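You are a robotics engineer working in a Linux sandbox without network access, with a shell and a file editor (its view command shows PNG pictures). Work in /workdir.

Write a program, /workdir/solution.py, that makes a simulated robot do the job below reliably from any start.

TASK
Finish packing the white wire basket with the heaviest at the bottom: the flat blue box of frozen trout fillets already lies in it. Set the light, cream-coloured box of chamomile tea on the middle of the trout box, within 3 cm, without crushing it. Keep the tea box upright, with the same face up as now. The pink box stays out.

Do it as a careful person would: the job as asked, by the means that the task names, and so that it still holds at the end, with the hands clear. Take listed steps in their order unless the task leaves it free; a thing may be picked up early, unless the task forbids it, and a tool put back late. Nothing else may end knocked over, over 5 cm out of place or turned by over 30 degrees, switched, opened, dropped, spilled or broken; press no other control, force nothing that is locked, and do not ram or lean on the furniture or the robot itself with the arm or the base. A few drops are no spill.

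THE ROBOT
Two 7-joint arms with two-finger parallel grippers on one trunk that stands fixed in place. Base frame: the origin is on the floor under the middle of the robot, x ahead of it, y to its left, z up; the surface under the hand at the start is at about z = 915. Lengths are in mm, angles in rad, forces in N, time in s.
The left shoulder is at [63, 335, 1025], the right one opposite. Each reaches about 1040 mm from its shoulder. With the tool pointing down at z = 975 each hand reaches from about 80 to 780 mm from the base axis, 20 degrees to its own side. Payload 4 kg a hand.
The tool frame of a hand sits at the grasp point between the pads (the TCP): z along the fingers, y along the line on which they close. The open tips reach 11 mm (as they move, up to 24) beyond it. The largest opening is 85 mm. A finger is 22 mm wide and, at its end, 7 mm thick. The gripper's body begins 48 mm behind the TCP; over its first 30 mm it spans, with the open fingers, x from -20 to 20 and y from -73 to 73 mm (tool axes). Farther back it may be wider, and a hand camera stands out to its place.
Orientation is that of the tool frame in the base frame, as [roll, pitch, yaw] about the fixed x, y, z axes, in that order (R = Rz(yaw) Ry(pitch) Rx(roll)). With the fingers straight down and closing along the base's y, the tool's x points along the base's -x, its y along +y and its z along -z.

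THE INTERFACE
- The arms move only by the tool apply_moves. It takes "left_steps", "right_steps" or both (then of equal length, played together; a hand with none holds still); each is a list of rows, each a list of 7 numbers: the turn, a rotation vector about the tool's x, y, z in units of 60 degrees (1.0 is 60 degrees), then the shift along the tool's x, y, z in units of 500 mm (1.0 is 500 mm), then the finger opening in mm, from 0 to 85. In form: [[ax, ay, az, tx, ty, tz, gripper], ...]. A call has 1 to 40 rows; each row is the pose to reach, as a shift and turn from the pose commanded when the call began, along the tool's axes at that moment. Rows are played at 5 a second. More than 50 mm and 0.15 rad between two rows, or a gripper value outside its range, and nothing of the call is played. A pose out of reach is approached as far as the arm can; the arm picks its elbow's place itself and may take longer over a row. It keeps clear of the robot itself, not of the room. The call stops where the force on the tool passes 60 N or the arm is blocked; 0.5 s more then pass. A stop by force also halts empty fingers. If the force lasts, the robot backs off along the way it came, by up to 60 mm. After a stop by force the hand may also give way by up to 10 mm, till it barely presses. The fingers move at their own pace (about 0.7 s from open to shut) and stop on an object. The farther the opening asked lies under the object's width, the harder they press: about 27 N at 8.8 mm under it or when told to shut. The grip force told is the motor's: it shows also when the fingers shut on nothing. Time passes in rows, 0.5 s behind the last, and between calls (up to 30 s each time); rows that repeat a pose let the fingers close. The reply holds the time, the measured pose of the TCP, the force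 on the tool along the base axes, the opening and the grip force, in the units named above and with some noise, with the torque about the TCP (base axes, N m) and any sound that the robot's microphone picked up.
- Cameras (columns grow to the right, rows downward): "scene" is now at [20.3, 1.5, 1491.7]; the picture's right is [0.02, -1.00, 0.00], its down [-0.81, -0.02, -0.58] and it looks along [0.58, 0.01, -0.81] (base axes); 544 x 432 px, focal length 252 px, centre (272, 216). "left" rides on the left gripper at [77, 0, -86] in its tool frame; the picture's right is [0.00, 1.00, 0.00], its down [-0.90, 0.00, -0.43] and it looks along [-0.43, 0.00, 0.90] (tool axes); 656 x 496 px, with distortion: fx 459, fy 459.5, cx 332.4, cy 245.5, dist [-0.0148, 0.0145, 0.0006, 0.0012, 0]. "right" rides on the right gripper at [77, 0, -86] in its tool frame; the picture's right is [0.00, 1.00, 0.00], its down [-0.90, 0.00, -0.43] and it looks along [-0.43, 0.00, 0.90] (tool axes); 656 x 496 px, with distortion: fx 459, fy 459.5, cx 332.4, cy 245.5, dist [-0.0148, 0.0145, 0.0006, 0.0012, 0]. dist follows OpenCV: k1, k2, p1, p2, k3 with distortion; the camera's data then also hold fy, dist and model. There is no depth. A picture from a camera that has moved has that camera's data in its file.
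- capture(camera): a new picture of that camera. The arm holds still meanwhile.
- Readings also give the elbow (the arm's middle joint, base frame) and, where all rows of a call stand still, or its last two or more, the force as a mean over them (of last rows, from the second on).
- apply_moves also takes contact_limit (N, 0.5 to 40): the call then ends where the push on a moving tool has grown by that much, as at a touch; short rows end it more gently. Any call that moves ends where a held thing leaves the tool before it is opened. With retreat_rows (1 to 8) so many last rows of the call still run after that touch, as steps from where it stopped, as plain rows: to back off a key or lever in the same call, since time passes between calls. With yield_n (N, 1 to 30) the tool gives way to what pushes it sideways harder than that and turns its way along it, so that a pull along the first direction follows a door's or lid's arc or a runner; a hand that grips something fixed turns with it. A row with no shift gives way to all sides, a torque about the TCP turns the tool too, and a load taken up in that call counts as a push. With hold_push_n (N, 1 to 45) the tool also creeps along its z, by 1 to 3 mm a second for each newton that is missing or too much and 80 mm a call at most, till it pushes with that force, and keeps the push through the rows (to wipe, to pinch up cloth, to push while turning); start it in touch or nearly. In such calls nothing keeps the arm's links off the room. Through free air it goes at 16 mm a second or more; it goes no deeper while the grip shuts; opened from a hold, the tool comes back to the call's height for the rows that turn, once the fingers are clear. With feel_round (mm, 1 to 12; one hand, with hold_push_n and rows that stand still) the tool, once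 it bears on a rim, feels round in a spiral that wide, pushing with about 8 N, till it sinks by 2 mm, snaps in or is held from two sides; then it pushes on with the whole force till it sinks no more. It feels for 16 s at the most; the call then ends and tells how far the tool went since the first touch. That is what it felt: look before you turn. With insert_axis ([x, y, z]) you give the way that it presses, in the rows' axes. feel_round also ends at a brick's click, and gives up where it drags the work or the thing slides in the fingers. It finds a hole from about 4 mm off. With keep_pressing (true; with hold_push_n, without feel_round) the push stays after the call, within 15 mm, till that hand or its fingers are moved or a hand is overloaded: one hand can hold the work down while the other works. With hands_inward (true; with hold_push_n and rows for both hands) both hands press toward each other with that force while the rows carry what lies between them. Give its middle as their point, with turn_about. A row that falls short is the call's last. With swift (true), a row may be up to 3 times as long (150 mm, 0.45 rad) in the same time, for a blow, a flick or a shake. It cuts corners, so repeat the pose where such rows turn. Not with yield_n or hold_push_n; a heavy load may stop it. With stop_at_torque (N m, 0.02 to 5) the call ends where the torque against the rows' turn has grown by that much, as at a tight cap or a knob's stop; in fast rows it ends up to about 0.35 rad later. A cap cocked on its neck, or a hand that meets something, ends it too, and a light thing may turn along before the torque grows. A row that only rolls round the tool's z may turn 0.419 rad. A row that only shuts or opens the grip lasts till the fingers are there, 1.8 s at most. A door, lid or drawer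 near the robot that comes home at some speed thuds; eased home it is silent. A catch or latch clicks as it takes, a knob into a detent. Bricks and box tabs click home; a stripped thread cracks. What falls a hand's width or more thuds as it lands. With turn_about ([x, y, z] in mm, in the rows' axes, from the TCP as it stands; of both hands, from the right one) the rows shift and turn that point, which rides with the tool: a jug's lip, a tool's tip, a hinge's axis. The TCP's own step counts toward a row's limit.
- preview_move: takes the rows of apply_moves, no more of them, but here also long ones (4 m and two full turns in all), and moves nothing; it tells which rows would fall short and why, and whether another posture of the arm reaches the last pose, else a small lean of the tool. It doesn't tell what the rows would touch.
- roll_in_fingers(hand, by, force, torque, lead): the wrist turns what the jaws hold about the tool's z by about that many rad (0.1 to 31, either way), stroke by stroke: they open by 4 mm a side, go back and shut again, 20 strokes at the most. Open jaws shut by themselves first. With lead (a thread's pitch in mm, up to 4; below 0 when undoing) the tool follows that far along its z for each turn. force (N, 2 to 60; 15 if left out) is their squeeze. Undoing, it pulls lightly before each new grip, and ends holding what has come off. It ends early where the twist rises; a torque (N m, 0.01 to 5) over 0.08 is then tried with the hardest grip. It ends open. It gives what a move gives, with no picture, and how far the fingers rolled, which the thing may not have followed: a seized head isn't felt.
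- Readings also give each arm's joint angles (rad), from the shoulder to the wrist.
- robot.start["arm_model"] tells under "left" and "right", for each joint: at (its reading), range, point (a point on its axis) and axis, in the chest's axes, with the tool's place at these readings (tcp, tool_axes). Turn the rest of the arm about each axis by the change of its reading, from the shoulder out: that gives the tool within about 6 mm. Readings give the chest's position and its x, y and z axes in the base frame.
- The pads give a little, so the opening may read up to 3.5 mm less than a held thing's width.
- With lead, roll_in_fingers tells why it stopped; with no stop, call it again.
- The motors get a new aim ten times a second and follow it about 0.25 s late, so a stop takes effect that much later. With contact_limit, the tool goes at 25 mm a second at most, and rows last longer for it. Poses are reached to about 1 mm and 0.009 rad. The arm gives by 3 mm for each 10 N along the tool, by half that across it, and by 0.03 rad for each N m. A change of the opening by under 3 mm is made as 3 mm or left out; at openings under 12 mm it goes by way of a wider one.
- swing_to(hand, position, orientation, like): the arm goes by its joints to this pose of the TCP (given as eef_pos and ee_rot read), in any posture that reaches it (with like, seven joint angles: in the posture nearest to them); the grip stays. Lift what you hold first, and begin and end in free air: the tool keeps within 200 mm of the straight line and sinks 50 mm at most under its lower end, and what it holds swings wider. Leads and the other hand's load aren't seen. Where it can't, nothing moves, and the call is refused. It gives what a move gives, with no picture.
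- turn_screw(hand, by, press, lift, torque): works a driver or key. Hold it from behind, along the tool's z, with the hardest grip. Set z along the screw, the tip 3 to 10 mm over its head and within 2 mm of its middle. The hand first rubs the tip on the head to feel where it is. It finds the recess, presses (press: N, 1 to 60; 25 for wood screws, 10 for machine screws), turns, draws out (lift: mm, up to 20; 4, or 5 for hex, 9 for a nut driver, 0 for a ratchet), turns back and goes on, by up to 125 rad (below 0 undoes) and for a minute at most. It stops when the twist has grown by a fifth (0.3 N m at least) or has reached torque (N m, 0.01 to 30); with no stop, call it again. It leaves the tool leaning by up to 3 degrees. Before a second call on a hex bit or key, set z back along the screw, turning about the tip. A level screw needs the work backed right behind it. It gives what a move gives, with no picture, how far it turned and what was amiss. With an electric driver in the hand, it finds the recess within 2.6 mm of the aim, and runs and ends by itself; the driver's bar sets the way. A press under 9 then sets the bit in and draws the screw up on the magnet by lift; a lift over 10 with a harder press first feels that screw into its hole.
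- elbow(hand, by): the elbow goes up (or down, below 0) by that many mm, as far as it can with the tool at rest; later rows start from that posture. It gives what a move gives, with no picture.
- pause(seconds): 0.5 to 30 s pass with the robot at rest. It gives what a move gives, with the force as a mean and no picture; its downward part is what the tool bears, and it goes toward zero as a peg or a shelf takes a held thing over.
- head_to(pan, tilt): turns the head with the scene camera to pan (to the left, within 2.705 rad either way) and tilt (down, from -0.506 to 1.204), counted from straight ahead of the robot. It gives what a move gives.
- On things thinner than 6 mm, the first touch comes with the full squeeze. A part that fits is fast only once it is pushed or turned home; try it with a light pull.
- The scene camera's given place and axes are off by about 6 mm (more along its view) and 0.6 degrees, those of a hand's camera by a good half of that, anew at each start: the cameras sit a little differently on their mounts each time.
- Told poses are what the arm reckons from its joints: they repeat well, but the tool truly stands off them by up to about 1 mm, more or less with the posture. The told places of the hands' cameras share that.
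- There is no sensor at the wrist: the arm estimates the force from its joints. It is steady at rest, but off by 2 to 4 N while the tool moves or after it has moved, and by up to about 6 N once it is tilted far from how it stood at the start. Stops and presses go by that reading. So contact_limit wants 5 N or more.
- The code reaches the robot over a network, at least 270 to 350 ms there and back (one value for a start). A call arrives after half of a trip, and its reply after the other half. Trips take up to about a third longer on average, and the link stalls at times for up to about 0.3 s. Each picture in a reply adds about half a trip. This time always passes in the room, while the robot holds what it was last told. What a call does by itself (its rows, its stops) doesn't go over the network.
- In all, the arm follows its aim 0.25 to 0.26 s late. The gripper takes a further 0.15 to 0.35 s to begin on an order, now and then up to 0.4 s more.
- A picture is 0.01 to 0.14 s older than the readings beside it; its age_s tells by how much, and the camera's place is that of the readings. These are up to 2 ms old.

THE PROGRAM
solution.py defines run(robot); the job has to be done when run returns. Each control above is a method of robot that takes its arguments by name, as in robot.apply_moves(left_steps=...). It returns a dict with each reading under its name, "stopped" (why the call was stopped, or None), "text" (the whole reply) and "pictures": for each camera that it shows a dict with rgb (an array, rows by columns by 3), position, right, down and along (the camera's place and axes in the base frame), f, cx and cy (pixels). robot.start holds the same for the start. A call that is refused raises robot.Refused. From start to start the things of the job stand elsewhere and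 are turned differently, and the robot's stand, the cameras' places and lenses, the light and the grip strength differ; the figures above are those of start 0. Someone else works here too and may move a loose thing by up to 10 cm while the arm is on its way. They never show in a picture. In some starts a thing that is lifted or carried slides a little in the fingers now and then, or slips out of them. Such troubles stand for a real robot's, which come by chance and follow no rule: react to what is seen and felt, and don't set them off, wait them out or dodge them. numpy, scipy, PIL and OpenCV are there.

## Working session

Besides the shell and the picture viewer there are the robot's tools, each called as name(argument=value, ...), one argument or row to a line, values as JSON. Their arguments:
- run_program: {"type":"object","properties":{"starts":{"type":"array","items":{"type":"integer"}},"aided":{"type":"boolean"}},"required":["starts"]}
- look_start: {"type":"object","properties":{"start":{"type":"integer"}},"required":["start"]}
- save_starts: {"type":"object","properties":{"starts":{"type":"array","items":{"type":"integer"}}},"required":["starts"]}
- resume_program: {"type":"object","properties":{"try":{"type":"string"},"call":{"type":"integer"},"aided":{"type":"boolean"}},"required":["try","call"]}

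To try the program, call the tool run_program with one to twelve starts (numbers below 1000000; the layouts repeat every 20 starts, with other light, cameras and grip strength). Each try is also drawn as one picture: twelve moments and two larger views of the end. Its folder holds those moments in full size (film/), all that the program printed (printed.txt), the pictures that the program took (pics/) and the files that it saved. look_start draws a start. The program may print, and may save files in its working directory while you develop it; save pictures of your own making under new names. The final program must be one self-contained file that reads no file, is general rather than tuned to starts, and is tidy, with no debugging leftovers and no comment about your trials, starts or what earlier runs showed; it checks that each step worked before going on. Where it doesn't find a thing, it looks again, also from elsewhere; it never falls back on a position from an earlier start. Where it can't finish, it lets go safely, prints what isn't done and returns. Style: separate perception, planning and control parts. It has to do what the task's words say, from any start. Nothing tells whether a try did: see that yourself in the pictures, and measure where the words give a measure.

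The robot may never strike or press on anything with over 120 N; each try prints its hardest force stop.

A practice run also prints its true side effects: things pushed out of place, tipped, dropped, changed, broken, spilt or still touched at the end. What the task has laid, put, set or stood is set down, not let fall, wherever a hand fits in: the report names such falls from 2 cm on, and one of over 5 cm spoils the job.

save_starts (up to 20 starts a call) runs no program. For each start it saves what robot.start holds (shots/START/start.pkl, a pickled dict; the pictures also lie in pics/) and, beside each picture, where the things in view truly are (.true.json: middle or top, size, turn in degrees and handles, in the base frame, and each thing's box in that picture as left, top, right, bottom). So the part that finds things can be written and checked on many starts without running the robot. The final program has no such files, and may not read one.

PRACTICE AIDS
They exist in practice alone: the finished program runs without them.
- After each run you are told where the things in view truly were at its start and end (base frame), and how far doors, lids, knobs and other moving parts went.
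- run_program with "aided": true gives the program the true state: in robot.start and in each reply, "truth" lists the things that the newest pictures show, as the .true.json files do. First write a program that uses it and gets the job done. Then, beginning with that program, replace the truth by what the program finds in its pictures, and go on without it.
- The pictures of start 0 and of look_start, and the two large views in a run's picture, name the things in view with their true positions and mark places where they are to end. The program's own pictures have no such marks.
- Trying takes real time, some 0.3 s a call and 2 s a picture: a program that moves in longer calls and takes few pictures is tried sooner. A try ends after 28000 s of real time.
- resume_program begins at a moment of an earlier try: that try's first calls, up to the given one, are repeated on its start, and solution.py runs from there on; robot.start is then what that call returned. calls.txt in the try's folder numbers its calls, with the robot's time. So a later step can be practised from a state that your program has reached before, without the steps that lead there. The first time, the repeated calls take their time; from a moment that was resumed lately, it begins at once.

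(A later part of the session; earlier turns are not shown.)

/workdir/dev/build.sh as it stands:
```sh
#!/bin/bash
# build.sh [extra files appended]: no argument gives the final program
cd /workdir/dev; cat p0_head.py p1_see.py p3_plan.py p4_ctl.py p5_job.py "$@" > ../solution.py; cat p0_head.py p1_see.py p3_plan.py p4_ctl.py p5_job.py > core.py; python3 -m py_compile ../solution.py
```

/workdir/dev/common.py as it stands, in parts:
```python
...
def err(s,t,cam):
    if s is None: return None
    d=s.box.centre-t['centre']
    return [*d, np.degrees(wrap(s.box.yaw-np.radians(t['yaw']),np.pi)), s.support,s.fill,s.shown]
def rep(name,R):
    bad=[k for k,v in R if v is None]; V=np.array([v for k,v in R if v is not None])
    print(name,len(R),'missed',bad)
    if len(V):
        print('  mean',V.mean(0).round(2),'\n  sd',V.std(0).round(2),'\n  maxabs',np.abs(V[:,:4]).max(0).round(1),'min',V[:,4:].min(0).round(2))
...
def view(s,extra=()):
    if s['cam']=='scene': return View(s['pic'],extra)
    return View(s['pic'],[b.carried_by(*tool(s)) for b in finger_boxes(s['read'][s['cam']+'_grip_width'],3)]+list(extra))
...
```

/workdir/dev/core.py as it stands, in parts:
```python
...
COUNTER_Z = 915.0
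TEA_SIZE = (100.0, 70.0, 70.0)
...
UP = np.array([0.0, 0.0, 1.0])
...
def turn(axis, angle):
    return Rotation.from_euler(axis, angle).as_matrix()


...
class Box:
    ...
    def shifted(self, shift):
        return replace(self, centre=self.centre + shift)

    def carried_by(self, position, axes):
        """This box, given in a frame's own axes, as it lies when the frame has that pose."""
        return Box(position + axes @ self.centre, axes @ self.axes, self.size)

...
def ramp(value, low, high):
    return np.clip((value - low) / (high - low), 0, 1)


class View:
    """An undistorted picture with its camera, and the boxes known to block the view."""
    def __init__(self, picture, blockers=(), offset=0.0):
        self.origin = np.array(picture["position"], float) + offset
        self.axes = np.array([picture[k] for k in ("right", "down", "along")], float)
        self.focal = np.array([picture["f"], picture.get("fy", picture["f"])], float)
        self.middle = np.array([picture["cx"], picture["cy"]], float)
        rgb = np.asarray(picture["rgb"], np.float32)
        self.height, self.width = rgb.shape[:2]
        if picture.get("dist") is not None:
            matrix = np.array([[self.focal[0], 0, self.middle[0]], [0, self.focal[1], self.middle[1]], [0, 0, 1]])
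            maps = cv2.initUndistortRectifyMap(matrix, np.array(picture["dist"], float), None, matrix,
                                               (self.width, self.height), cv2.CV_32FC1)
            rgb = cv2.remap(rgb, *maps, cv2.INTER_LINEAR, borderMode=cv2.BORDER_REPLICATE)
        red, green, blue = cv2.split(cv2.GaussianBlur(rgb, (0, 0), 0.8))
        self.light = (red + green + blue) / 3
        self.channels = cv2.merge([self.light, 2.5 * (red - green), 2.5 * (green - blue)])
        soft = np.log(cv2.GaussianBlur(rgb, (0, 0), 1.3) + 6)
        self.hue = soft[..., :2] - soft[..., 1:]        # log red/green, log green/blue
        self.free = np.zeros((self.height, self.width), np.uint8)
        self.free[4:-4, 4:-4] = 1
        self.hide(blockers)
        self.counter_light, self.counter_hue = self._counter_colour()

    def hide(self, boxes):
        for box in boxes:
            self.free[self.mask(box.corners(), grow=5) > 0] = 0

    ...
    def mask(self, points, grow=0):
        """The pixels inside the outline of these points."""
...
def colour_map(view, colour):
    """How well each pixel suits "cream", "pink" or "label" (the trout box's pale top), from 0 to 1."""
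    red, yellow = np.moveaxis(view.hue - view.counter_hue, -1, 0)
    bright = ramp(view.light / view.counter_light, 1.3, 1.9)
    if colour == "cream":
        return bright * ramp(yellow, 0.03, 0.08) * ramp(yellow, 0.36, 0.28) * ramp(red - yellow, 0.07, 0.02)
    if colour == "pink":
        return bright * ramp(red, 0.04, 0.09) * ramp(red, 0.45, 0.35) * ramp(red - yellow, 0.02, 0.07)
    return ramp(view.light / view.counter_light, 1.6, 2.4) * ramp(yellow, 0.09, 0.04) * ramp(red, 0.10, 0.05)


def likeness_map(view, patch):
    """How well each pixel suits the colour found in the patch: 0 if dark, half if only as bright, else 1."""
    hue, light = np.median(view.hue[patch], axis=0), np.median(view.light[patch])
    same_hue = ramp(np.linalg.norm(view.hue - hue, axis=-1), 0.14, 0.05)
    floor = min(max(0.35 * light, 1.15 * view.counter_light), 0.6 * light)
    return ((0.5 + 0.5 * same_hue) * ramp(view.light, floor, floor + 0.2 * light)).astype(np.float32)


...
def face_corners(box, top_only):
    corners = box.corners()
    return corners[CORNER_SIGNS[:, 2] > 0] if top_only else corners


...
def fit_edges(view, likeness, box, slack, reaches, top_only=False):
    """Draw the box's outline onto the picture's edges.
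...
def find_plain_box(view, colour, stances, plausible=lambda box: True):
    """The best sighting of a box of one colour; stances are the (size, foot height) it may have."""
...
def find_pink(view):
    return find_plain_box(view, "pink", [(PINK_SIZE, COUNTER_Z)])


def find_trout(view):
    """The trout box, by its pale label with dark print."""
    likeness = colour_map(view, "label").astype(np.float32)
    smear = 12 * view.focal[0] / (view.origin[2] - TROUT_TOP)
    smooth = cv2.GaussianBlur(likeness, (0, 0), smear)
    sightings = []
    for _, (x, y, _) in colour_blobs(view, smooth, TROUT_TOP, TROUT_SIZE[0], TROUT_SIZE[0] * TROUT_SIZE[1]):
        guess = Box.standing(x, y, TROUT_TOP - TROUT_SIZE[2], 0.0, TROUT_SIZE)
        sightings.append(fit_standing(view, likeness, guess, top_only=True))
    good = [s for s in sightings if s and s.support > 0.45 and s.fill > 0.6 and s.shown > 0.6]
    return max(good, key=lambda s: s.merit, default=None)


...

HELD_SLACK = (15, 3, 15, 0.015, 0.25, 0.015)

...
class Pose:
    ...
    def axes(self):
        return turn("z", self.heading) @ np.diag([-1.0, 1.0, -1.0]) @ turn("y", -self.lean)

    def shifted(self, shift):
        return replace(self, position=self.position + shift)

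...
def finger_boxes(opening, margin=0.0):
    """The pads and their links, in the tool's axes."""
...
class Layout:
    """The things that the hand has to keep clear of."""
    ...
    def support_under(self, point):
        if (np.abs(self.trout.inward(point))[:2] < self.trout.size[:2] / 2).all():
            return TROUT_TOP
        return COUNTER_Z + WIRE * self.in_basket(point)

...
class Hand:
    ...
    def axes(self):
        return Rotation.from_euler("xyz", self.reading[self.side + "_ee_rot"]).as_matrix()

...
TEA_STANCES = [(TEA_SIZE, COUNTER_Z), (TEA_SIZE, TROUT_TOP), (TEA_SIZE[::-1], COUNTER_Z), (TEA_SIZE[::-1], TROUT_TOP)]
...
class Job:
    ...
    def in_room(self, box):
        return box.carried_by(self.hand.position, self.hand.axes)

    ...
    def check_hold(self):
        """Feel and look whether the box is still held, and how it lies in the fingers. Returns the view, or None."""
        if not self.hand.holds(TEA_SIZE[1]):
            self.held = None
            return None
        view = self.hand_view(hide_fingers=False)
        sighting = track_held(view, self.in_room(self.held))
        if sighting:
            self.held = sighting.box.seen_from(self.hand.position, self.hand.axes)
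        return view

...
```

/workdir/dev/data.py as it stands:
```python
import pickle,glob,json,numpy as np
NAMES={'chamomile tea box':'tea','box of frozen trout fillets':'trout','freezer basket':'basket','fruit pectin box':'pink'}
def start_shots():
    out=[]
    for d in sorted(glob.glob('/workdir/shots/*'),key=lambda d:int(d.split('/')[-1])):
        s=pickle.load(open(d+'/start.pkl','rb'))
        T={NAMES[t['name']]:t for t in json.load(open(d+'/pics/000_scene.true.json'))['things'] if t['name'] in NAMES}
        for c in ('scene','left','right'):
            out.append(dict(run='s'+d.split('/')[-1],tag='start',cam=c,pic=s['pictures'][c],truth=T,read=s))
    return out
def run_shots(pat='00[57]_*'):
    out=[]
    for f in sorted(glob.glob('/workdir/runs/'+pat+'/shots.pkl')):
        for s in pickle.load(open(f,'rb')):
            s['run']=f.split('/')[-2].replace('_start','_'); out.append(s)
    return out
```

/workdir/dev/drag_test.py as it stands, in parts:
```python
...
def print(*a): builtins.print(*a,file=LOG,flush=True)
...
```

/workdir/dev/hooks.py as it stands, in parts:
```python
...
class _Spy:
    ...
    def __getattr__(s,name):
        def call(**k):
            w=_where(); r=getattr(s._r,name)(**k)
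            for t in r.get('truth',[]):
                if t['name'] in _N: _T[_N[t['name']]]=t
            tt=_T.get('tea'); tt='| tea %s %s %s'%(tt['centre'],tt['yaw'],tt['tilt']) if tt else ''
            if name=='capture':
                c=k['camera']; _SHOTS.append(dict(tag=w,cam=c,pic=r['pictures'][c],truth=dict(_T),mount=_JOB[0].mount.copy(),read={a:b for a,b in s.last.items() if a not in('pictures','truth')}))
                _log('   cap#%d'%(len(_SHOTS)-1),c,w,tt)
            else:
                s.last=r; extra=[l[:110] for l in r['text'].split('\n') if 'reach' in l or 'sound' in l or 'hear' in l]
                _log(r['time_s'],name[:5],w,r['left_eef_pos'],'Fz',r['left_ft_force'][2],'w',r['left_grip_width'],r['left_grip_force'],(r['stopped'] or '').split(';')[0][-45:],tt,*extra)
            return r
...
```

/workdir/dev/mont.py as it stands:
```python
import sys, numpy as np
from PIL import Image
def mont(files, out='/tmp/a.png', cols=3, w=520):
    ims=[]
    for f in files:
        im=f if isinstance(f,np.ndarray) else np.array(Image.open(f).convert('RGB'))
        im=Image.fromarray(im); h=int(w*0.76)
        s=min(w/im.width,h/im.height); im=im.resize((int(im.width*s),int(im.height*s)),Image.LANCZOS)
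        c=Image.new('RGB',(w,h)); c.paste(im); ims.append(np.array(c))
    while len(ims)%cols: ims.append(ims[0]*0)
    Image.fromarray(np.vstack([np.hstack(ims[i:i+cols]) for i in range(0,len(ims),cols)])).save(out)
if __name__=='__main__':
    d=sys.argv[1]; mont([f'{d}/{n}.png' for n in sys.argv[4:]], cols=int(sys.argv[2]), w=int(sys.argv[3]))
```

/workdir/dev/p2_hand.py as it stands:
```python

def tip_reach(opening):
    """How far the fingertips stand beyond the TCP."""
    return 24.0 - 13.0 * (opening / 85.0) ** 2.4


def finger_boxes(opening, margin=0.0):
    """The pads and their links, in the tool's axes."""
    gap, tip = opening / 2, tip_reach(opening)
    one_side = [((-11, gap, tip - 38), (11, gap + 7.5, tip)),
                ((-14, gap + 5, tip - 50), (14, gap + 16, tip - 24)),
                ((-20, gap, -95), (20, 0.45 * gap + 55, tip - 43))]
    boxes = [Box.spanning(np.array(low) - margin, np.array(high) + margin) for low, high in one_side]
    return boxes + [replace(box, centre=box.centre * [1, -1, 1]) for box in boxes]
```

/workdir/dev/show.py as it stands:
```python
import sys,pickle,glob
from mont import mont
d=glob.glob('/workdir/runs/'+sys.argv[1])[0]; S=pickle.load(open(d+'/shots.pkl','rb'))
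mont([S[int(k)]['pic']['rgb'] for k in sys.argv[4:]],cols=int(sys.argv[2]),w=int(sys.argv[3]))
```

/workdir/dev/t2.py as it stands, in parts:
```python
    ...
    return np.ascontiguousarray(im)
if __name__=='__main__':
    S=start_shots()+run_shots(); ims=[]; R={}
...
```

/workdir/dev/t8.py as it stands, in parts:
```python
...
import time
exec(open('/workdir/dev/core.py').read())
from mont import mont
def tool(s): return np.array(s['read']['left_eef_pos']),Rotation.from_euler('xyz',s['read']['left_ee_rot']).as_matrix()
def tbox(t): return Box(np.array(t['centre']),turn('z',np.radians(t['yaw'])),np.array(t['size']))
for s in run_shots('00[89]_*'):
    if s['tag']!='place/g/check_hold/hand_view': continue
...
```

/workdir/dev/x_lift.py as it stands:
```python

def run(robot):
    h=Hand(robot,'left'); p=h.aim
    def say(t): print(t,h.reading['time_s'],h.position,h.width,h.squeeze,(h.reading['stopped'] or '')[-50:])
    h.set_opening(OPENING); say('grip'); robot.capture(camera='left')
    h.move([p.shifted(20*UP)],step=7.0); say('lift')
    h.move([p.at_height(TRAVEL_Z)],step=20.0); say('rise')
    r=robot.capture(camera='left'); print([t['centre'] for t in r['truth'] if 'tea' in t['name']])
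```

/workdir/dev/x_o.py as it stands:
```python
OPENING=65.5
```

resume_program(
  try="010_start49",
  call=18,
  aided=true,
)

```text
start 49: the program ran to its end; ended at 45 s after 5 calls; force stops 0; side effects: tea chamomile is still touched; picture: runs/014_start49/film.png
truly, at the start (base frame, mm): chamomile tea box middle [339.0, -98.0, 950.0], turned -138.0 degrees; box of frozen trout fillets middle [410.0, 150.0, 941.0], turned 180.0 degrees; freezer basket middle [409.0, 150.0, 1000.0], turned 90.0 degrees; fruit pectin box middle [350.0, -320.0, 980.0], turned 90.0 degrees; walnut middle [720.0, -127.0, 936.0], turned 162.0 degrees; baking cabinet left drawer middle [404.0, -122.0, 775.0], slid to 0.0 (shut 0.0, open 424.0); walnut middle [735.0, -174.0, 936.0], turned -126.0 degrees; walnut middle [760.0, -98.0, 936.0], turned 90.0 degrees; nut dish middle [760.0, -140.0, 930.0], turned 90.0 degrees; citrus press lever middle [787.0, 280.0, 1075.0], turned to -0.0 degrees (shut 0.0, open 112.0); jar cabinet right drawer middle [404.0, 292.0, 775.0], slid to 0.0 (shut 0.0, open 424.0); tortilla press lever middle [777.0, 70.0, 952.0], turned to -0.0 degrees (shut 0.0, open 112.0); tortilla press middle [760.0, 70.0, 944.0], turned -90.0 degrees; lever nutcracker lever middle [797.0, -300.0, 979.0], turned to -0.0 degrees (shut 0.0, open 112.0); steel mixing bowl middle [650.0, 520.0, 977.0], turned -90.0 degrees
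truly, at the end (base frame, mm): chamomile tea box middle [339.0, -97.0, 1155.0], turned -138.0 degrees; box of frozen trout fillets middle [410.0, 150.0, 941.0], turned 180.0 degrees; fruit pectin box middle [350.0, -320.0, 980.0], turned 90.0 degrees; freezer basket middle [409.0, 150.0, 1000.0], turned 90.0 degrees; baking cabinet left drawer middle [404.0, -122.0, 775.0], slid to 0.0 (shut 0.0, open 424.0); walnut middle [720.0, -127.0, 936.0], turned 162.0 degrees
truly, parts that move: baking cabinet left drawer slides from 0 (shut) to 424 (open) mm: 0 at the start, 0 to 0 on the way, 0 at the end; citrus press lever turns from 0 (shut) to 112 (open) degrees: -0 at the start, -0 to -0 on the way, -0 at the end; jar cabinet right drawer slides from 0 (shut) to 424 (open) mm: 0 at the start, 0 to 0 on the way, 0 at the end; tortilla press lever turns from 0 (shut) to 112 (open) degrees: -0 at the start, -0 to -0 on the way, -0 at the end; lever nutcracker lever turns from 0 (shut) to 112 (open) degrees: -0 at the start, -0 to -0 on the way, -0 at the end
grip 39.7 [337.9 -98.4 960.3] 68.9 11.8 
lift 41.6 [337.6 -98.3 980.2] 68.9 11.5 
rise 44.8 [ 338.6  -98.1 1165.5] 68.9 12.0 
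[[339.0, -97.0, 1155.0]]
```

```bash
cd /workdir; printf 'OPENING=67\ndef _so(s,o):\n    s.opening=float(o); s._play([s.aim]*7)\nHand.set_opening=_so\n' > dev/x_o.py; dev/build.sh x_lift.py x_o.py
```

```text
(no output)
```

resume_program(
  try="010_start49",
  call=18,
  aided=true,
)

```text
start 49: the program ran to its end; ended at 46 s after 5 calls; force stops 0; side effects: tea chamomile is still touched; picture: runs/015_start49/film.png
truly, at the start (base frame, mm): chamomile tea box middle [339.0, -98.0, 950.0], turned -138.0 degrees; box of frozen trout fillets middle [410.0, 150.0, 941.0], turned 180.0 degrees; freezer basket middle [409.0, 150.0, 1000.0], turned 90.0 degrees; fruit pectin box middle [350.0, -320.0, 980.0], turned 90.0 degrees; walnut middle [720.0, -127.0, 936.0], turned 162.0 degrees; baking cabinet left drawer middle [404.0, -122.0, 775.0], slid to 0.0 (shut 0.0, open 424.0); walnut middle [735.0, -174.0, 936.0], turned -126.0 degrees; walnut middle [760.0, -98.0, 936.0], turned 90.0 degrees; nut dish middle [760.0, -140.0, 930.0], turned 90.0 degrees; citrus press lever middle [787.0, 280.0, 1075.0], turned to -0.0 degrees (shut 0.0, open 112.0); jar cabinet right drawer middle [404.0, 292.0, 775.0], slid to 0.0 (shut 0.0, open 424.0); tortilla press lever middle [777.0, 70.0, 952.0], turned to -0.0 degrees (shut 0.0, open 112.0); tortilla press middle [760.0, 70.0, 944.0], turned -90.0 degrees; lever nutcracker lever middle [797.0, -300.0, 979.0], turned to -0.0 degrees (shut 0.0, open 112.0); steel mixing bowl middle [650.0, 520.0, 977.0], turned -90.0 degrees
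truly, at the end (base frame, mm): chamomile tea box middle [339.0, -98.0, 1155.0], turned -138.0 degrees; box of frozen trout fillets middle [410.0, 150.0, 941.0], turned 180.0 degrees; fruit pectin box middle [350.0, -320.0, 980.0], turned 90.0 degrees; freezer basket middle [409.0, 150.0, 1000.0], turned 90.0 degrees; baking cabinet left drawer middle [404.0, -122.0, 775.0], slid to 0.0 (shut 0.0, open 424.0); walnut middle [720.0, -127.0, 936.0], turned 162.0 degrees
truly, parts that move: baking cabinet left drawer slides from 0 (shut) to 424 (open) mm: 0 at the start, 0 to 0 on the way, 0 at the end; citrus press lever turns from 0 (shut) to 112 (open) degrees: -0 at the start, -0 to -0 on the way, -0 at the end; jar cabinet right drawer slides from 0 (shut) to 424 (open) mm: 0 at the start, 0 to 0 on the way, 0 at the end; tortilla press lever turns from 0 (shut) to 112 (open) degrees: -0 at the start, -0 to -0 on the way, -0 at the end; lever nutcracker lever turns from 0 (shut) to 112 (open) degrees: -0 at the start, -0 to -0 on the way, -0 at the end
grip 39.8 [337.8 -98.5 960.1] 69.3 6.0 
lift 41.7 [338.1 -98.1 979.9] 69.3 4.9 
rise 44.9 [ 338.   -98.1 1165.5] 69.3 5.1 
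[[339.0, -98.0, 1155.0]]
```

```bash
cd /workdir/dev; cat > t10.py <<'E'
from common import *
for f in sorted(glob.glob('/workdir/runs/0*/shots.pkl')):
    if not any(k in f for k in ('008_','009_','010_')): continue
    S=pickle.load(open(f,'rb')); o=[]
    for key in ('measure_layout','measure_tea','line_up','check_hold','scene_views'):
        s=next((s for s in S if key in s['tag']),None)
        if s: im=s['pic']['rgb']; o.append('%s mean %3d p97 %3d clip %.2f'%(key[-6:],im.mean(),np.percentile(im.max(2),97),(im.max(2)>=250).mean()))
    print(f.split('/')[-2][-7:],' | '.join(o))
E
python3 t10.py; python3 show.py 010_start44 3 520 1 2 6
```

```text
_start0 layout mean  67 p97 174 clip 0.00 | re_tea mean  53 p97 171 clip 0.00 | ine_up mean  54 p97 173 clip 0.00 | k_hold mean  72 p97 145 clip 0.00 | _views mean  70 p97 182 clip 0.00
_start2 layout mean  67 p97 178 clip 0.00 | re_tea mean  51 p97 157 clip 0.00 | ine_up mean  70 p97 176 clip 0.00 | k_hold mean  76 p97 170 clip 0.00 | _views mean  75 p97 194 clip 0.00
start26 layout mean  80 p97 209 clip 0.01 | re_tea mean  70 p97 197 clip 0.00 | ine_up mean  61 p97 173 clip 0.00 | k_hold mean  84 p97 184 clip 0.00 | _views mean  76 p97 184 clip 0.00
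start28 layout mean  63 p97 167 clip 0.00 | re_tea mean  54 p97 165 clip 0.00 | ine_up mean  57 p97 163 clip 0.00 | k_hold mean  78 p97 168 clip 0.00 | _views mean  74 p97 173 clip 0.00
start31 layout mean  80 p97 199 clip 0.00 | re_tea mean  70 p97 205 clip 0.00 | ine_up mean  57 p97 208 clip 0.00 | k_hold mean  72 p97 145 clip 0.00 | _views mean  77 p97 180 clip 0.00
start36 layout mean  67 p97 184 clip 0.00 | re_tea mean  50 p97 162 clip 0.00 | ine_up mean  44 p97 149 clip 0.00 | k_hold mean  63 p97 123 clip 0.00 | _views mean  74 p97 191 clip 0.00
start37 layout mean  53 p97 137 clip 0.00 | re_tea mean  43 p97 138 clip 0.00 | ine_up mean  39 p97 128 clip 0.00 | k_hold mean  38 p97  92 clip 0.00 | _views mean  71 p97 188 clip 0.00
start40 layout mean  77 p97 200 clip 0.00 | re_tea mean  64 p97 201 clip 0.00 | ine_up mean  70 p97 172 clip 0.00 | k_hold mean  87 p97 168 clip 0.00 | _views mean  64 p97 170 clip 0.00
start41 layout mean  79 p97 195 clip 0.00 | re_tea mean  61 p97 177 clip 0.00 | ine_up mean  73 p97 182 clip 0.00 | k_hold mean  86 p97 180 clip 0.00 | _views mean  81 p97 189 clip 0.00
start42 layout mean  63 p97 169 clip 0.00 | re_tea mean  53 p97 164 clip 0.00 | ine_up mean  67 p97 166 clip 0.00 | k_hold mean  80 p97 166 clip 0.00 | _views mean  71 p97 166 clip 0.00
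start43 layout mean  86 p97 227 clip 0.01 | re_tea mean  62 p97 173 clip 0.00 | ine_up mean  78 p97 183 clip 0.00 | k_hold mean  97 p97 206 clip 0.00 | _views mean  72 p97 182 clip 0.00
start44 layout mean 131 p97 255 clip 0.23 | re_tea mean 110 p97 255 clip 0.12 | _views mean  72 p97 167 clip 0.00
start45 layout mean  65 p97 169 clip 0.00 | re_tea mean  59 p97 182 clip 0.00 | ine_up mean  65 p97 177 clip 0.00 | k_hold mean  68 p97 144 clip 0.00 | _views mean  63 p97 148 clip 0.00
start46 layout mean  56 p97 151 clip 0.00 | re_tea mean  54 p97 161 clip 0.00 | ine_up mean  53 p97 151 clip 0.00 | k_hold mean  70 p97 154 clip 0.00 | _views mean  76 p97 195 clip 0.00
start47 layout mean  67 p97 176 clip 0.00 | re_tea mean  65 p97 189 clip 0.00 | ine_up mean  71 p97 183 clip 0.00 | k_hold mean  80 p97 170 clip 0.00 | _views mean  72 p97 171 clip 0.00
start48 layout mean  63 p97 161 clip 0.00 | re_tea mean  48 p97 151 clip 0.00 | ine_up mean  65 p97 167 clip 0.00 | k_hold mean  67 p97 147 clip 0.00 | _views mean  75 p97 184 clip 0.00
start49 layout mean  74 p97 195 clip 0.00 | re_tea mean  59 p97 177 clip 0.00 | ine_up mean  66 p97 171 clip 0.00 | k_hold mean  83 p97 189 clip 0.00 | _views mean  69 p97 163 clip 0.00
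start50 layout mean  68 p97 175 clip 0.00 | re_tea mean  47 p97 154 clip 0.00 | ine_up mean  64 p97 164 clip 0.00 | k_hold mean  74 p97 180 clip 0.00 | _views mean  71 p97 180 clip 0.00
start51 layout mean  86 p97 196 clip 0.00 | re_tea mean  63 p97 175 clip 0.00 | ine_up mean  72 p97 194 clip 0.00 | k_hold mean  66 p97 170 clip 0.00 | _views mean  70 p97 178 clip 0.00
```

View /tmp/a.png

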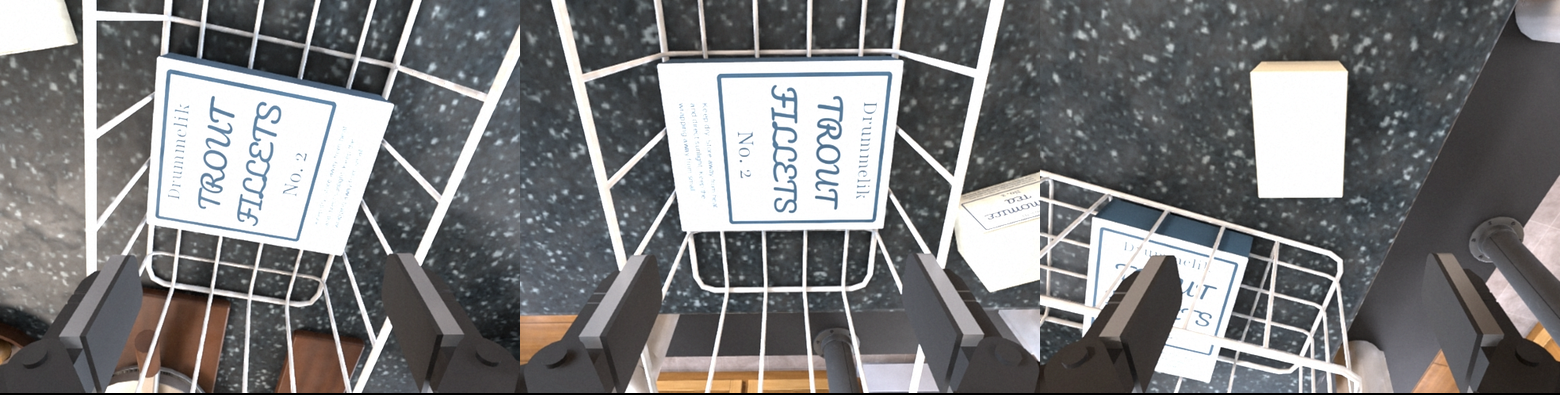

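save_starts(
  starts=[1000,1001,1002,1003,1004,1005,1006,1007,1008,1009,1010,1011,1012,1013,1014,1015,1016,1017,1018,1019],
)

```text
shots/1000: start.pkl, pics/000_scene.true.json, pics/000_right.true.json, pics/000_left.true.json
shots/1001: start.pkl, pics/000_scene.true.json, pics/000_right.true.json, pics/000_left.true.json
shots/1002: start.pkl, pics/000_scene.true.json, pics/000_right.true.json, pics/000_left.true.json
shots/1003: start.pkl, pics/000_scene.true.json, pics/000_right.true.json, pics/000_left.true.json
shots/1004: start.pkl, pics/000_scene.true.json, pics/000_right.true.json, pics/000_left.true.json
shots/1005: start.pkl, pics/000_scene.true.json, pics/000_right.true.json, pics/000_left.true.json
shots/1006: start.pkl, pics/000_scene.true.json, pics/000_right.true.json, pics/000_left.true.json
shots/1007: start.pkl, pics/000_scene.true.json, pics/000_right.true.json, pics/000_left.true.json
shots/1008: start.pkl, pics/000_scene.true.json, pics/000_right.true.json, pics/000_left.true.json
shots/1009: start.pkl, pics/000_scene.true.json, pics/000_right.true.json, pics/000_left.true.json
shots/1010: start.pkl, pics/000_scene.true.json, pics/000_right.true.json, pics/000_left.true.json
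shots/1011: start.pkl, pics/000_scene.true.json, pics/000_right.true.json, pics/000_left.true.json
shots/1012: start.pkl, pics/000_scene.true.json, pics/000_right.true.json, pics/000_left.true.json
shots/1013: start.pkl, pics/000_scene.true.json, pics/000_right.true.json, pics/000_left.true.json
shots/1014: start.pkl, pics/000_scene.true.json, pics/000_right.true.json, pics/000_left.true.json
shots/1015: start.pkl, pics/000_scene.true.json, pics/000_right.true.json, pics/000_left.true.json
shots/1016: start.pkl, pics/000_scene.true.json, pics/000_right.true.json, pics/000_left.true.json
shots/1017: start.pkl, pics/000_scene.true.json, pics/000_right.true.json, pics/000_left.true.json
shots/1018: start.pkl, pics/000_scene.true.json, pics/000_right.true.json, pics/000_left.true.json
shots/1019: start.pkl, pics/000_scene.true.json, pics/000_right.true.json, pics/000_left.true.json
```

save_starts(
  starts=[1020,1021,1022,1023,1024,1025,1026,1027,1028,1029,1030,1031,1032,1033,1034,1035,1036,1037,1038,1039],
)

```text
shots/1020: start.pkl, pics/000_scene.true.json, pics/000_right.true.json, pics/000_left.true.json
shots/1021: start.pkl, pics/000_scene.true.json, pics/000_right.true.json, pics/000_left.true.json
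shots/1022: start.pkl, pics/000_scene.true.json, pics/000_right.true.json, pics/000_left.true.json
shots/1023: start.pkl, pics/000_scene.true.json, pics/000_right.true.json, pics/000_left.true.json
shots/1024: start.pkl, pics/000_scene.true.json, pics/000_right.true.json, pics/000_left.true.json
shots/1025: start.pkl, pics/000_scene.true.json, pics/000_right.true.json, pics/000_left.true.json
shots/1026: start.pkl, pics/000_scene.true.json, pics/000_right.true.json, pics/000_left.true.json
shots/1027: start.pkl, pics/000_scene.true.json, pics/000_right.true.json, pics/000_left.true.json
shots/1028: start.pkl, pics/000_scene.true.json, pics/000_right.true.json, pics/000_left.true.json
shots/1029: start.pkl, pics/000_scene.true.json, pics/000_right.true.json, pics/000_left.true.json
shots/1030: start.pkl, pics/000_scene.true.json, pics/000_right.true.json, pics/000_left.true.json
shots/1031: start.pkl, pics/000_scene.true.json, pics/000_right.true.json, pics/000_left.true.json
shots/1032: start.pkl, pics/000_scene.true.json, pics/000_right.true.json, pics/000_left.true.json
shots/1033: start.pkl, pics/000_scene.true.json, pics/000_right.true.json, pics/000_left.true.json
shots/1034: start.pkl, pics/000_scene.true.json, pics/000_right.true.json, pics/000_left.true.json
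shots/1035: start.pkl, pics/000_scene.true.json, pics/000_right.true.json, pics/000_left.true.json
shots/1036: start.pkl, pics/000_scene.true.json, pics/000_right.true.json, pics/000_left.true.json
shots/1037: start.pkl, pics/000_scene.true.json, pics/000_right.true.json, pics/000_left.true.json
shots/1038: start.pkl, pics/000_scene.true.json, pics/000_right.true.json, pics/000_left.true.json
shots/1039: start.pkl, pics/000_scene.true.json, pics/000_right.true.json, pics/000_left.true.json
```

save_starts(
  starts=[1040,1041,1042,1043,1044,1045,1046,1047,1048,1049,1050,1051,1052,1053,1054,1055,1056,1057,1058,1059],
)

```text
shots/1040: start.pkl, pics/000_scene.true.json, pics/000_right.true.json, pics/000_left.true.json
shots/1041: start.pkl, pics/000_scene.true.json, pics/000_right.true.json, pics/000_left.true.json
shots/1042: start.pkl, pics/000_scene.true.json, pics/000_right.true.json, pics/000_left.true.json
shots/1043: start.pkl, pics/000_scene.true.json, pics/000_right.true.json, pics/000_left.true.json
shots/1044: start.pkl, pics/000_scene.true.json, pics/000_right.true.json, pics/000_left.true.json
shots/1045: start.pkl, pics/000_scene.true.json, pics/000_right.true.json, pics/000_left.true.json
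shots/1046: start.pkl, pics/000_scene.true.json, pics/000_right.true.json, pics/000_left.true.json
shots/1047: start.pkl, pics/000_scene.true.json, pics/000_right.true.json, pics/000_left.true.json
shots/1048: start.pkl, pics/000_scene.true.json, pics/000_right.true.json, pics/000_left.true.json
shots/1049: start.pkl, pics/000_scene.true.json, pics/000_right.true.json, pics/000_left.true.json
shots/1050: start.pkl, pics/000_scene.true.json, pics/000_right.true.json, pics/000_left.true.json
shots/1051: start.pkl, pics/000_scene.true.json, pics/000_right.true.json, pics/000_left.true.json
shots/1052: start.pkl, pics/000_scene.true.json, pics/000_right.true.json, pics/000_left.true.json
shots/1053: start.pkl, pics/000_scene.true.json, pics/000_right.true.json, pics/000_left.true.json
shots/1054: start.pkl, pics/000_scene.true.json, pics/000_right.true.json, pics/000_left.true.json
shots/1055: start.pkl, pics/000_scene.true.json, pics/000_right.true.json, pics/000_left.true.json
shots/1056: start.pkl, pics/000_scene.true.json, pics/000_right.true.json, pics/000_left.true.json
shots/1057: start.pkl, pics/000_scene.true.json, pics/000_right.true.json, pics/000_left.true.json
shots/1058: start.pkl, pics/000_scene.true.json, pics/000_right.true.json, pics/000_left.true.json
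shots/1059: start.pkl, pics/000_scene.true.json, pics/000_right.true.json, pics/000_left.true.json
```

save_starts(
  starts=[1060,1061,1062,1063,1064,1065,1066,1067,1068,1069,1070,1071,1072,1073,1074,1075,1076,1077,1078,1079],
)

```text
shots/1060: start.pkl, pics/000_scene.true.json, pics/000_right.true.json, pics/000_left.true.json
shots/1061: start.pkl, pics/000_scene.true.json, pics/000_right.true.json, pics/000_left.true.json
shots/1062: start.pkl, pics/000_scene.true.json, pics/000_right.true.json, pics/000_left.true.json
shots/1063: start.pkl, pics/000_scene.true.json, pics/000_right.true.json, pics/000_left.true.json
shots/1064: start.pkl, pics/000_scene.true.json, pics/000_right.true.json, pics/000_left.true.json
shots/1065: start.pkl, pics/000_scene.true.json, pics/000_right.true.json, pics/000_left.true.json
shots/1066: start.pkl, pics/000_scene.true.json, pics/000_right.true.json, pics/000_left.true.json
shots/1067: start.pkl, pics/000_scene.true.json, pics/000_right.true.json, pics/000_left.true.json
shots/1068: start.pkl, pics/000_scene.true.json, pics/000_right.true.json, pics/000_left.true.json
shots/1069: start.pkl, pics/000_scene.true.json, pics/000_right.true.json, pics/000_left.true.json
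shots/1070: start.pkl, pics/000_scene.true.json, pics/000_right.true.json, pics/000_left.true.json
shots/1071: start.pkl, pics/000_scene.true.json, pics/000_right.true.json, pics/000_left.true.json
shots/1072: start.pkl, pics/000_scene.true.json, pics/000_right.true.json, pics/000_left.true.json
shots/1073: start.pkl, pics/000_scene.true.json, pics/000_right.true.json, pics/000_left.true.json
shots/1074: start.pkl, pics/000_scene.true.json, pics/000_right.true.json, pics/000_left.true.json
shots/1075: start.pkl, pics/000_scene.true.json, pics/000_right.true.json, pics/000_left.true.json
shots/1076: start.pkl, pics/000_scene.true.json, pics/000_right.true.json, pics/000_left.true.json
shots/1077: start.pkl, pics/000_scene.true.json, pics/000_right.true.json, pics/000_left.true.json
shots/1078: start.pkl, pics/000_scene.true.json, pics/000_right.true.json, pics/000_left.true.json
shots/1079: start.pkl, pics/000_scene.true.json, pics/000_right.true.json, pics/000_left.true.json
```

```bash
cd /workdir/dev; cat > t11.py <<'E'
from common import *
S=start_shots(); ims=[]
for cam in ('scene','left'):
    A=[s for s in S if s['cam']==cam]
    m=np.array([s['pic']['rgb'].mean() for s in A]); c=np.array([(s['pic']['rgb'].max(2)>=250).mean() for s in A])
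    cast=np.array([np.log(s['pic']['rgb'].reshape(-1,3).mean(0)[0]/s['pic']['rgb'].reshape(-1,3).mean(0)[2]) for s in A])
    sharp=np.array([cv2.Laplacian(s['pic']['rgb'].mean(2),cv2.CV_64F).std()/s['pic']['rgb'].mean() for s in A])
    print(cam,'mean',np.percentile(m,[0,5,50,95,100]).round(),'clip',[(A[k]['run'],c[k].round(2)) for k in np.argsort(-c)[:6]],'dark',[(A[k]['run'],m[k].round()) for k in np.argsort(m)[:4]])
    for k in (c.argmax(),m.argmin(),cast.argmax(),cast.argmin(),sharp.argmin()): ims.append(A[k]['pic']['rgb'])
mont(ims,cols=5,w=360)
for name,f in (('tea',lambda v:find_plain_box(v,'cream',[(TEA_SIZE,COUNTER_Z)])),('pink',find_pink),('trout',find_trout)):
    rep(name,[(s['run'],err(f(view(s)),s['truth'][name],0)) for s in S if s['cam']=='scene' and name in s['truth']])
E
python3 t11.py
```

```text
scene mean [60. 64. 74. 85. 88.] clip [('s1012', np.float64(0.01)), ('s1078', np.float64(0.0)), ('s1005', np.float64(0.0)), ('s1048', np.float64(0.0)), ('s1070', np.float64(0.0)), ('s1033', np.float64(0.0))] dark [('s13', np.float64(60.0)), ('s12', np.float64(62.0)), ('s1002', np.float64(62.0)), ('s8', np.float64(63.0))]
left mean [51. 57. 67. 83. 89.] clip [('s1054', np.float64(0.01)), ('s1070', np.float64(0.01)), ('s1050', np.float64(0.01)), ('s11', np.float64(0.0)), ('s1006', np.float64(0.0)), ('s17', np.float64(0.0))] dark [('s1039', np.float64(51.0)), ('s1043', np.float64(52.0)), ('s1047', np.float64(53.0)), ('s1032', np.float64(56.0))]
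tea 100 missed []
  mean [ 0.23  1.4  -0.   -0.17  0.99  1.    1.  ] 
  sd [5.94 5.62 0.47 0.6  0.03 0.   0.  ] 
  maxabs [16.9 13.5  1.1  2.1] min [0.74 1.   1.  ]
pink 100 missed ['s1036']
  mean [ 0.34  0.94 -0.17 -0.13  0.99  0.98  0.99] 
  sd [6.39 7.36 0.78 1.13 0.03 0.02 0.03] 
  maxabs [16.9 21.1  1.5  5.5] min [0.77 0.89 0.77]
trout 100 missed []
  mean [-0.98 -0.22  0.51  0.01  0.92  1.    1.  ] 
  sd [6.12 7.26 0.71 0.37 0.11 0.   0.  ] 
  maxabs [15.5 20.1  1.9  1.1] min [0.51 0.99 1.  ]
```

View /tmp/a.png

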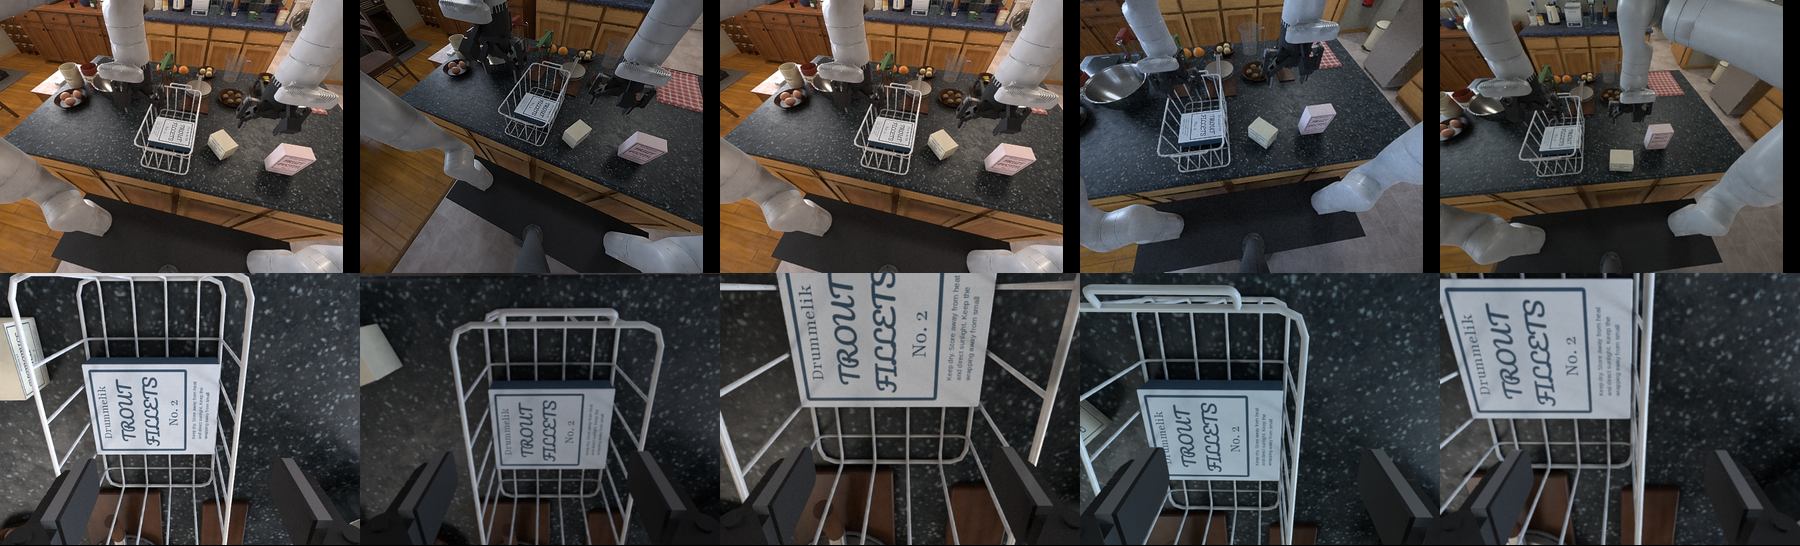

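```bash
cd /workdir/dev; cat > t12.py <<'E'
from common import *
S=[s for s in start_shots() if s['cam']=='left']
D={}
for s in S: D.setdefault(int(s['run'][1:])%20,[]).append(int(view(s).counter_light))
print(D)
for s in run_shots('00[57]_*')+run_shots('010_start44'):
    if s['cam']=='left' and (s['pic']['rgb'].max(2)>=250).mean()>.03: print(s['run'],s['tag'][-30:],int(view(s).counter_light),(s['pic']['rgb'].max(2)>=250).mean().round(2))
E
python3 t12.py | cut -c1-900 | head -20; ls ../runs/010_start44/pics | head -5; python3 -c "
from mont import mont
import glob
mont(['/workdir/shots/4/pics/000_left.png','/workdir/shots/1004/pics/000_left.png']+sorted(glob.glob('/workdir/runs/010_start44/pics/*left.png'))[:2],cols=4,w=400)"
```

```text
{0: [36, 40, 36, 37, 38], 1: [41, 37, 33, 37, 41], 2: [39, 40, 32, 39, 36], 3: [35, 39, 36, 28, 35], 4: [33, 32, 34, 32, 35], 5: [38, 47, 36, 34, 29], 6: [35, 42, 40, 38, 32], 7: [36, 43, 30, 30, 29], 8: [33, 36, 43, 39, 33], 9: [36, 38, 38, 37, 35], 10: [32, 35, 35, 44, 47], 11: [37, 34, 43, 35, 34], 12: [34, 35, 30, 33, 39], 13: [39, 31, 34, 41, 40], 14: [37, 35, 33, 46, 36], 15: [37, 34, 34, 30, 33], 16: [37, 34, 37, 32, 36], 17: [40, 37, 34, 30, 35], 18: [40, 34, 39, 36, 38], 19: [38, 35, 30, 36, 37]}
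010_44 asure_layout/look_at/hand_view 86 0.23
010_44 asure_layout/look_at/hand_view 70 0.25
010_44 /measure_tea/look_at/hand_view 74 0.12
010_44 /measure_tea/look_at/hand_view 72 0.13
010_44 /measure_tea/look_at/hand_view 73 0.12
010_44 /measure_tea/look_at/hand_view 72 0.12
010_44 /measure_tea/look_at/hand_view 73 0.12
010_44 /measure_tea/look_at/hand_view 69 0.12
010_44 /measure_tea/look_at/hand_view 65 0.11
010_44 /measure_tea/look_at/hand_view 71 0.13
010_44 l_views/search_views/hand_view 77 0.12
010_44 l_views/search_views/hand_view 75 0.14
010_44 l_views/search_views/hand_view 81 0.21
010_44 l_views/search_views/hand_view 82 0.11
010_44 l_views/search_views/hand_view 86 0.09
010_44 l_views/search_views/hand_view 79 0.23
010_44 l_views/search_views/hand_view 87 0.16
000_left.json
000_left.png
000_right.json
000_right.png
000_scene.json
```

View /tmp/a.png

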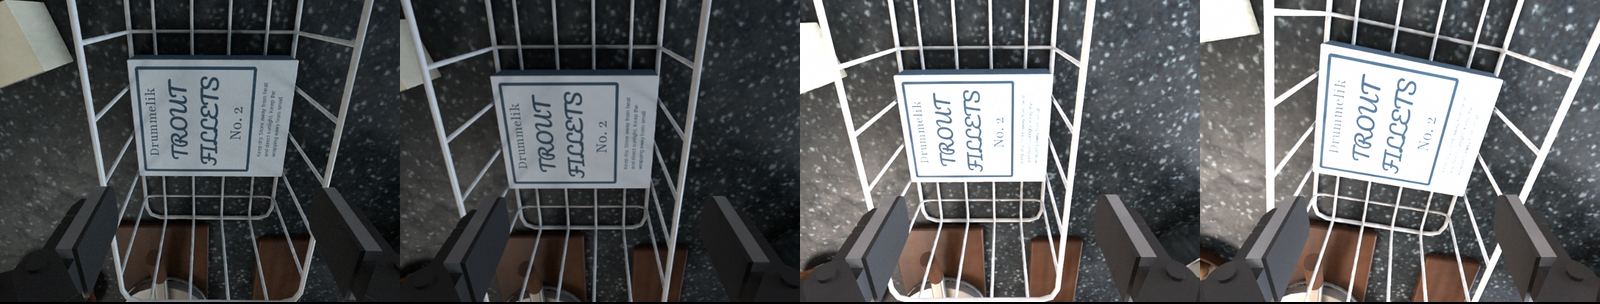

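```bash
cd /workdir/dev; python3 - <<'E'
s=open('p1_see.py').read()
s=s.replace('''        self.channels = cv2''','''        self.clipped = ramp(np.maximum(red, blue), 238, 250)       # overexposed: the hue is lost
        self.channels = cv2''')
a=s.index('''    bright = ramp(view.light'''); b=s.index("def likeness_map")
s=s[:a]+'''    bright = ramp(view.light / view.counter_light, 1.3, 1.9)
    if colour == "cream":
        suits = bright * ramp(yellow, 0.03, 0.08) * ramp(yellow, 0.36, 0.28) * ramp(red - yellow, 0.07, 0.02)
    elif colour == "pink":
        suits = bright * ramp(red, 0.04, 0.09) * ramp(red, 0.45, 0.35) * ramp(red - yellow, 0.02, 0.07)
    else:
        suits = ramp(view.light / view.counter_light, 1.6, 2.4) * ramp(yellow, 0.09, 0.04) * ramp(red, 0.10, 0.05)
    return np.maximum(suits, view.clipped).astype(np.float32)


'''+s[b:]
s=s.replace('colour_map(view, "label").astype(np.float32)','colour_map(view, "label")')
a=s.index("HELD_SLACK")
s=s[:a]+'''HELD_SLACK = (6, 3, 12, 0.015, 0.2, 0.015)
SWINGS = 0.2 * np.array([0, 1, -1, 2, -2, 3, -3, 4, -4, 5, -5, 6, -6])


def track_held(view, expected, pivot):
    """The tea box between the pads, where it may have sunk, or swung about the pivot, since it was last seen."""
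    patch = (view.mask(face_corners(replace(expected, size=expected.size * [0.6, 0.6, 1]), True)) & view.free) > 0
    if not patch.any():
        return None
    likeness = likeness_map(view, patch)
    best = None
    for swing, sunk in itertools.product(SWINGS, (0, 9, 18, 27)):
        turned = Rotation.from_rotvec(swing * expected.axes[:, 1]).as_matrix()
        guess = expected.shifted(-pivot).carried_by(pivot - sunk * UP, turned)
        sighting = fit_edges(view, likeness, guess, HELD_SLACK, (24, 14, 8, 4))
        if sighting and (best is None or sighting.merit > best.merit + 0.02):
            best = sighting
        if best and best.support > 0.92:
            break
    return best if best and best.support > 0.65 and best.fill > 0.7 else None
'''
open('p1_see.py','w').write(s)
s=open('p5_job.py').read()
s=s.replace("track_held(view, self.in_room(self.held))","track_held(view, self.in_room(self.held), self.hand.position)")
open('p5_job.py','w').write(s)
E
./build.sh hooks.py
cat > t13.py <<'E'
# stress test of the perception with gain, cast, blur and grain
from data import *
import sys,time
exec(open('/workdir/dev/core.py').read())
from multiprocessing import Pool
cv2.setNumThreads(1)
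def tool(s): return np.array(s['read']['left_eef_pos']),Rotation.from_euler('xyz',s['read']['left_ee_rot']).as_matrix()
def tbox(t): return Box(np.array(t['centre']),turn('z',np.radians(t['yaw'])),np.array(t['size']))
def aug(pic,mode):
    im=pic['rgb'].astype(np.float32); r=np.random.default_rng(0)
    if mode=='bright': im=im*2.1
    if mode=='half': im=im*1.5
    if mode=='dark': im=im*.5+r.normal(0,2,im.shape)
    if mode=='warm': im=im*[1.12,1,.86]
    if mode=='cold': im=im*[.88,1,1.14]
    if mode=='blur': im=cv2.GaussianBlur(im,(0,0),1.2)+r.normal(0,4,im.shape)
    return dict(pic,rgb=np.clip(im,0,255).astype(np.uint8))
S=run_shots('00[89]_*')
def one(a):
    k,mode=a; s=S[k]; T={n:tbox(t) for n,t in s['truth'].items()}; tag=s['tag']; out=[]
    lay=Layout(T['trout'],replace(T['basket'],size=np.array([206,366,158.])))
    p,R=tool(s); v=View(aug(s['pic'],mode),offset=R@s['mount'] if s['cam']=='left' else 0.)
    def e(name,r,t): out.append((name,s['run']+'#%d'%k,None if not r else float(np.linalg.norm((r.box.centre-t.centre)[:3 if name=='held' else 2]))+(0 if r.box.size[2]==t.size[2] else 100)))
    tea=lambda:find_plain_box(v,'cream',TEA_STANCES,lambda b:abs(b.foot-lay.support_under(b.centre))<12)
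    on='_on' if T['tea'].centre[2]>990 else ''
    if s['cam']=='scene':
        e('s_tea'+on,tea(),T['tea']); e('s_pink',find_pink(v),T['pink'])
        if not on: e('s_trout',find_trout(v),T['trout'])
    elif 'check_hold' in tag:
        g=T['tea'].shifted([0,0,0]); g=replace(g,centre=np.append(g.centre[:2],p[2]-11))
        if (g.axes.T@R[:,0])[0]<0: g=replace(g,axes=g.axes@turn('z',np.pi))
        e('held',track_held(v,g,p),T['tea'])
    else:
        v.hide([b.carried_by(p,R) for b in finger_boxes(85,3)])
        if 'measure_layout' in tag: e('h_trout',find_trout(v),T['trout'])
        elif np.linalg.norm((T['tea'].centre-p)[:2])<60 or 'measure_tea' in tag: e('h_tea'+on,tea(),T['tea'])
    return out
if __name__=='__main__':
  with Pool(8) as P:
    for mode in sys.argv[1:]:
        D={}
        for o in P.map(one,[(k,mode) for k in range(len(S))]):
            for n,r,x in o: D.setdefault(n,[]).append((r,x))
        print(mode,' | '.join('%s %d/%d max %.0f'%(n,sum(x is not None for _,x in L),len(L),max([x or 0 for _,x in L])) for n,L in sorted(D.items())))
E
nproc; time python3 t13.py plain half bright dark warm cold blur
```

```text
2
plain h_tea 21/21 max 4 | h_tea_on 9/9 max 2 | h_trout 16/16 max 7 | held 40/40 max 4 | s_pink 37/37 max 17 | s_tea 29/29 max 20 | s_tea_on 8/8 max 21 | s_trout 27/29 max 20
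half h_tea 21/21 max 4 | h_tea_on 9/9 max 2 | h_trout 16/16 max 7 | held 40/40 max 4 | s_pink 37/37 max 495 | s_tea 29/29 max 410 | s_tea_on 8/8 max 542 | s_trout 27/29 max 20
bright h_tea 21/21 max 3 | h_tea_on 7/9 max 130 | h_trout 16/16 max 7 | held 35/40 max 15 | s_pink 37/37 max 493 | s_tea 26/29 max 333 | s_tea_on 2/8 max 495 | s_trout 28/29 max 492
dark h_tea 21/21 max 4 | h_tea_on 9/9 max 2 | h_trout 16/16 max 7 | held 40/40 max 4 | s_pink 37/37 max 17 | s_tea 29/29 max 20 | s_tea_on 8/8 max 21 | s_trout 27/29 max 20
warm h_tea 21/21 max 4 | h_tea_on 9/9 max 2 | h_trout 15/16 max 7 | held 40/40 max 4 | s_pink 37/37 max 17 | s_tea 29/29 max 20 | s_tea_on 8/8 max 22 | s_trout 27/29 max 20
cold h_tea 21/21 max 4 | h_tea_on 9/9 max 2 | h_trout 16/16 max 7 | held 40/40 max 4 | s_pink 36/37 max 17 | s_tea 29/29 max 20 | s_tea_on 8/8 max 21 | s_trout 27/29 max 20
blur h_tea 21/21 max 4 | h_tea_on 9/9 max 2 | h_trout 16/16 max 7 | held 40/40 max 4 | s_pink 37/37 max 17 | s_tea 29/29 max 20 | s_tea_on 8/8 max 21 | s_trout 27/29 max 20
real	1m18.606s
user	2m30.438s
sys	0m2.794s
```

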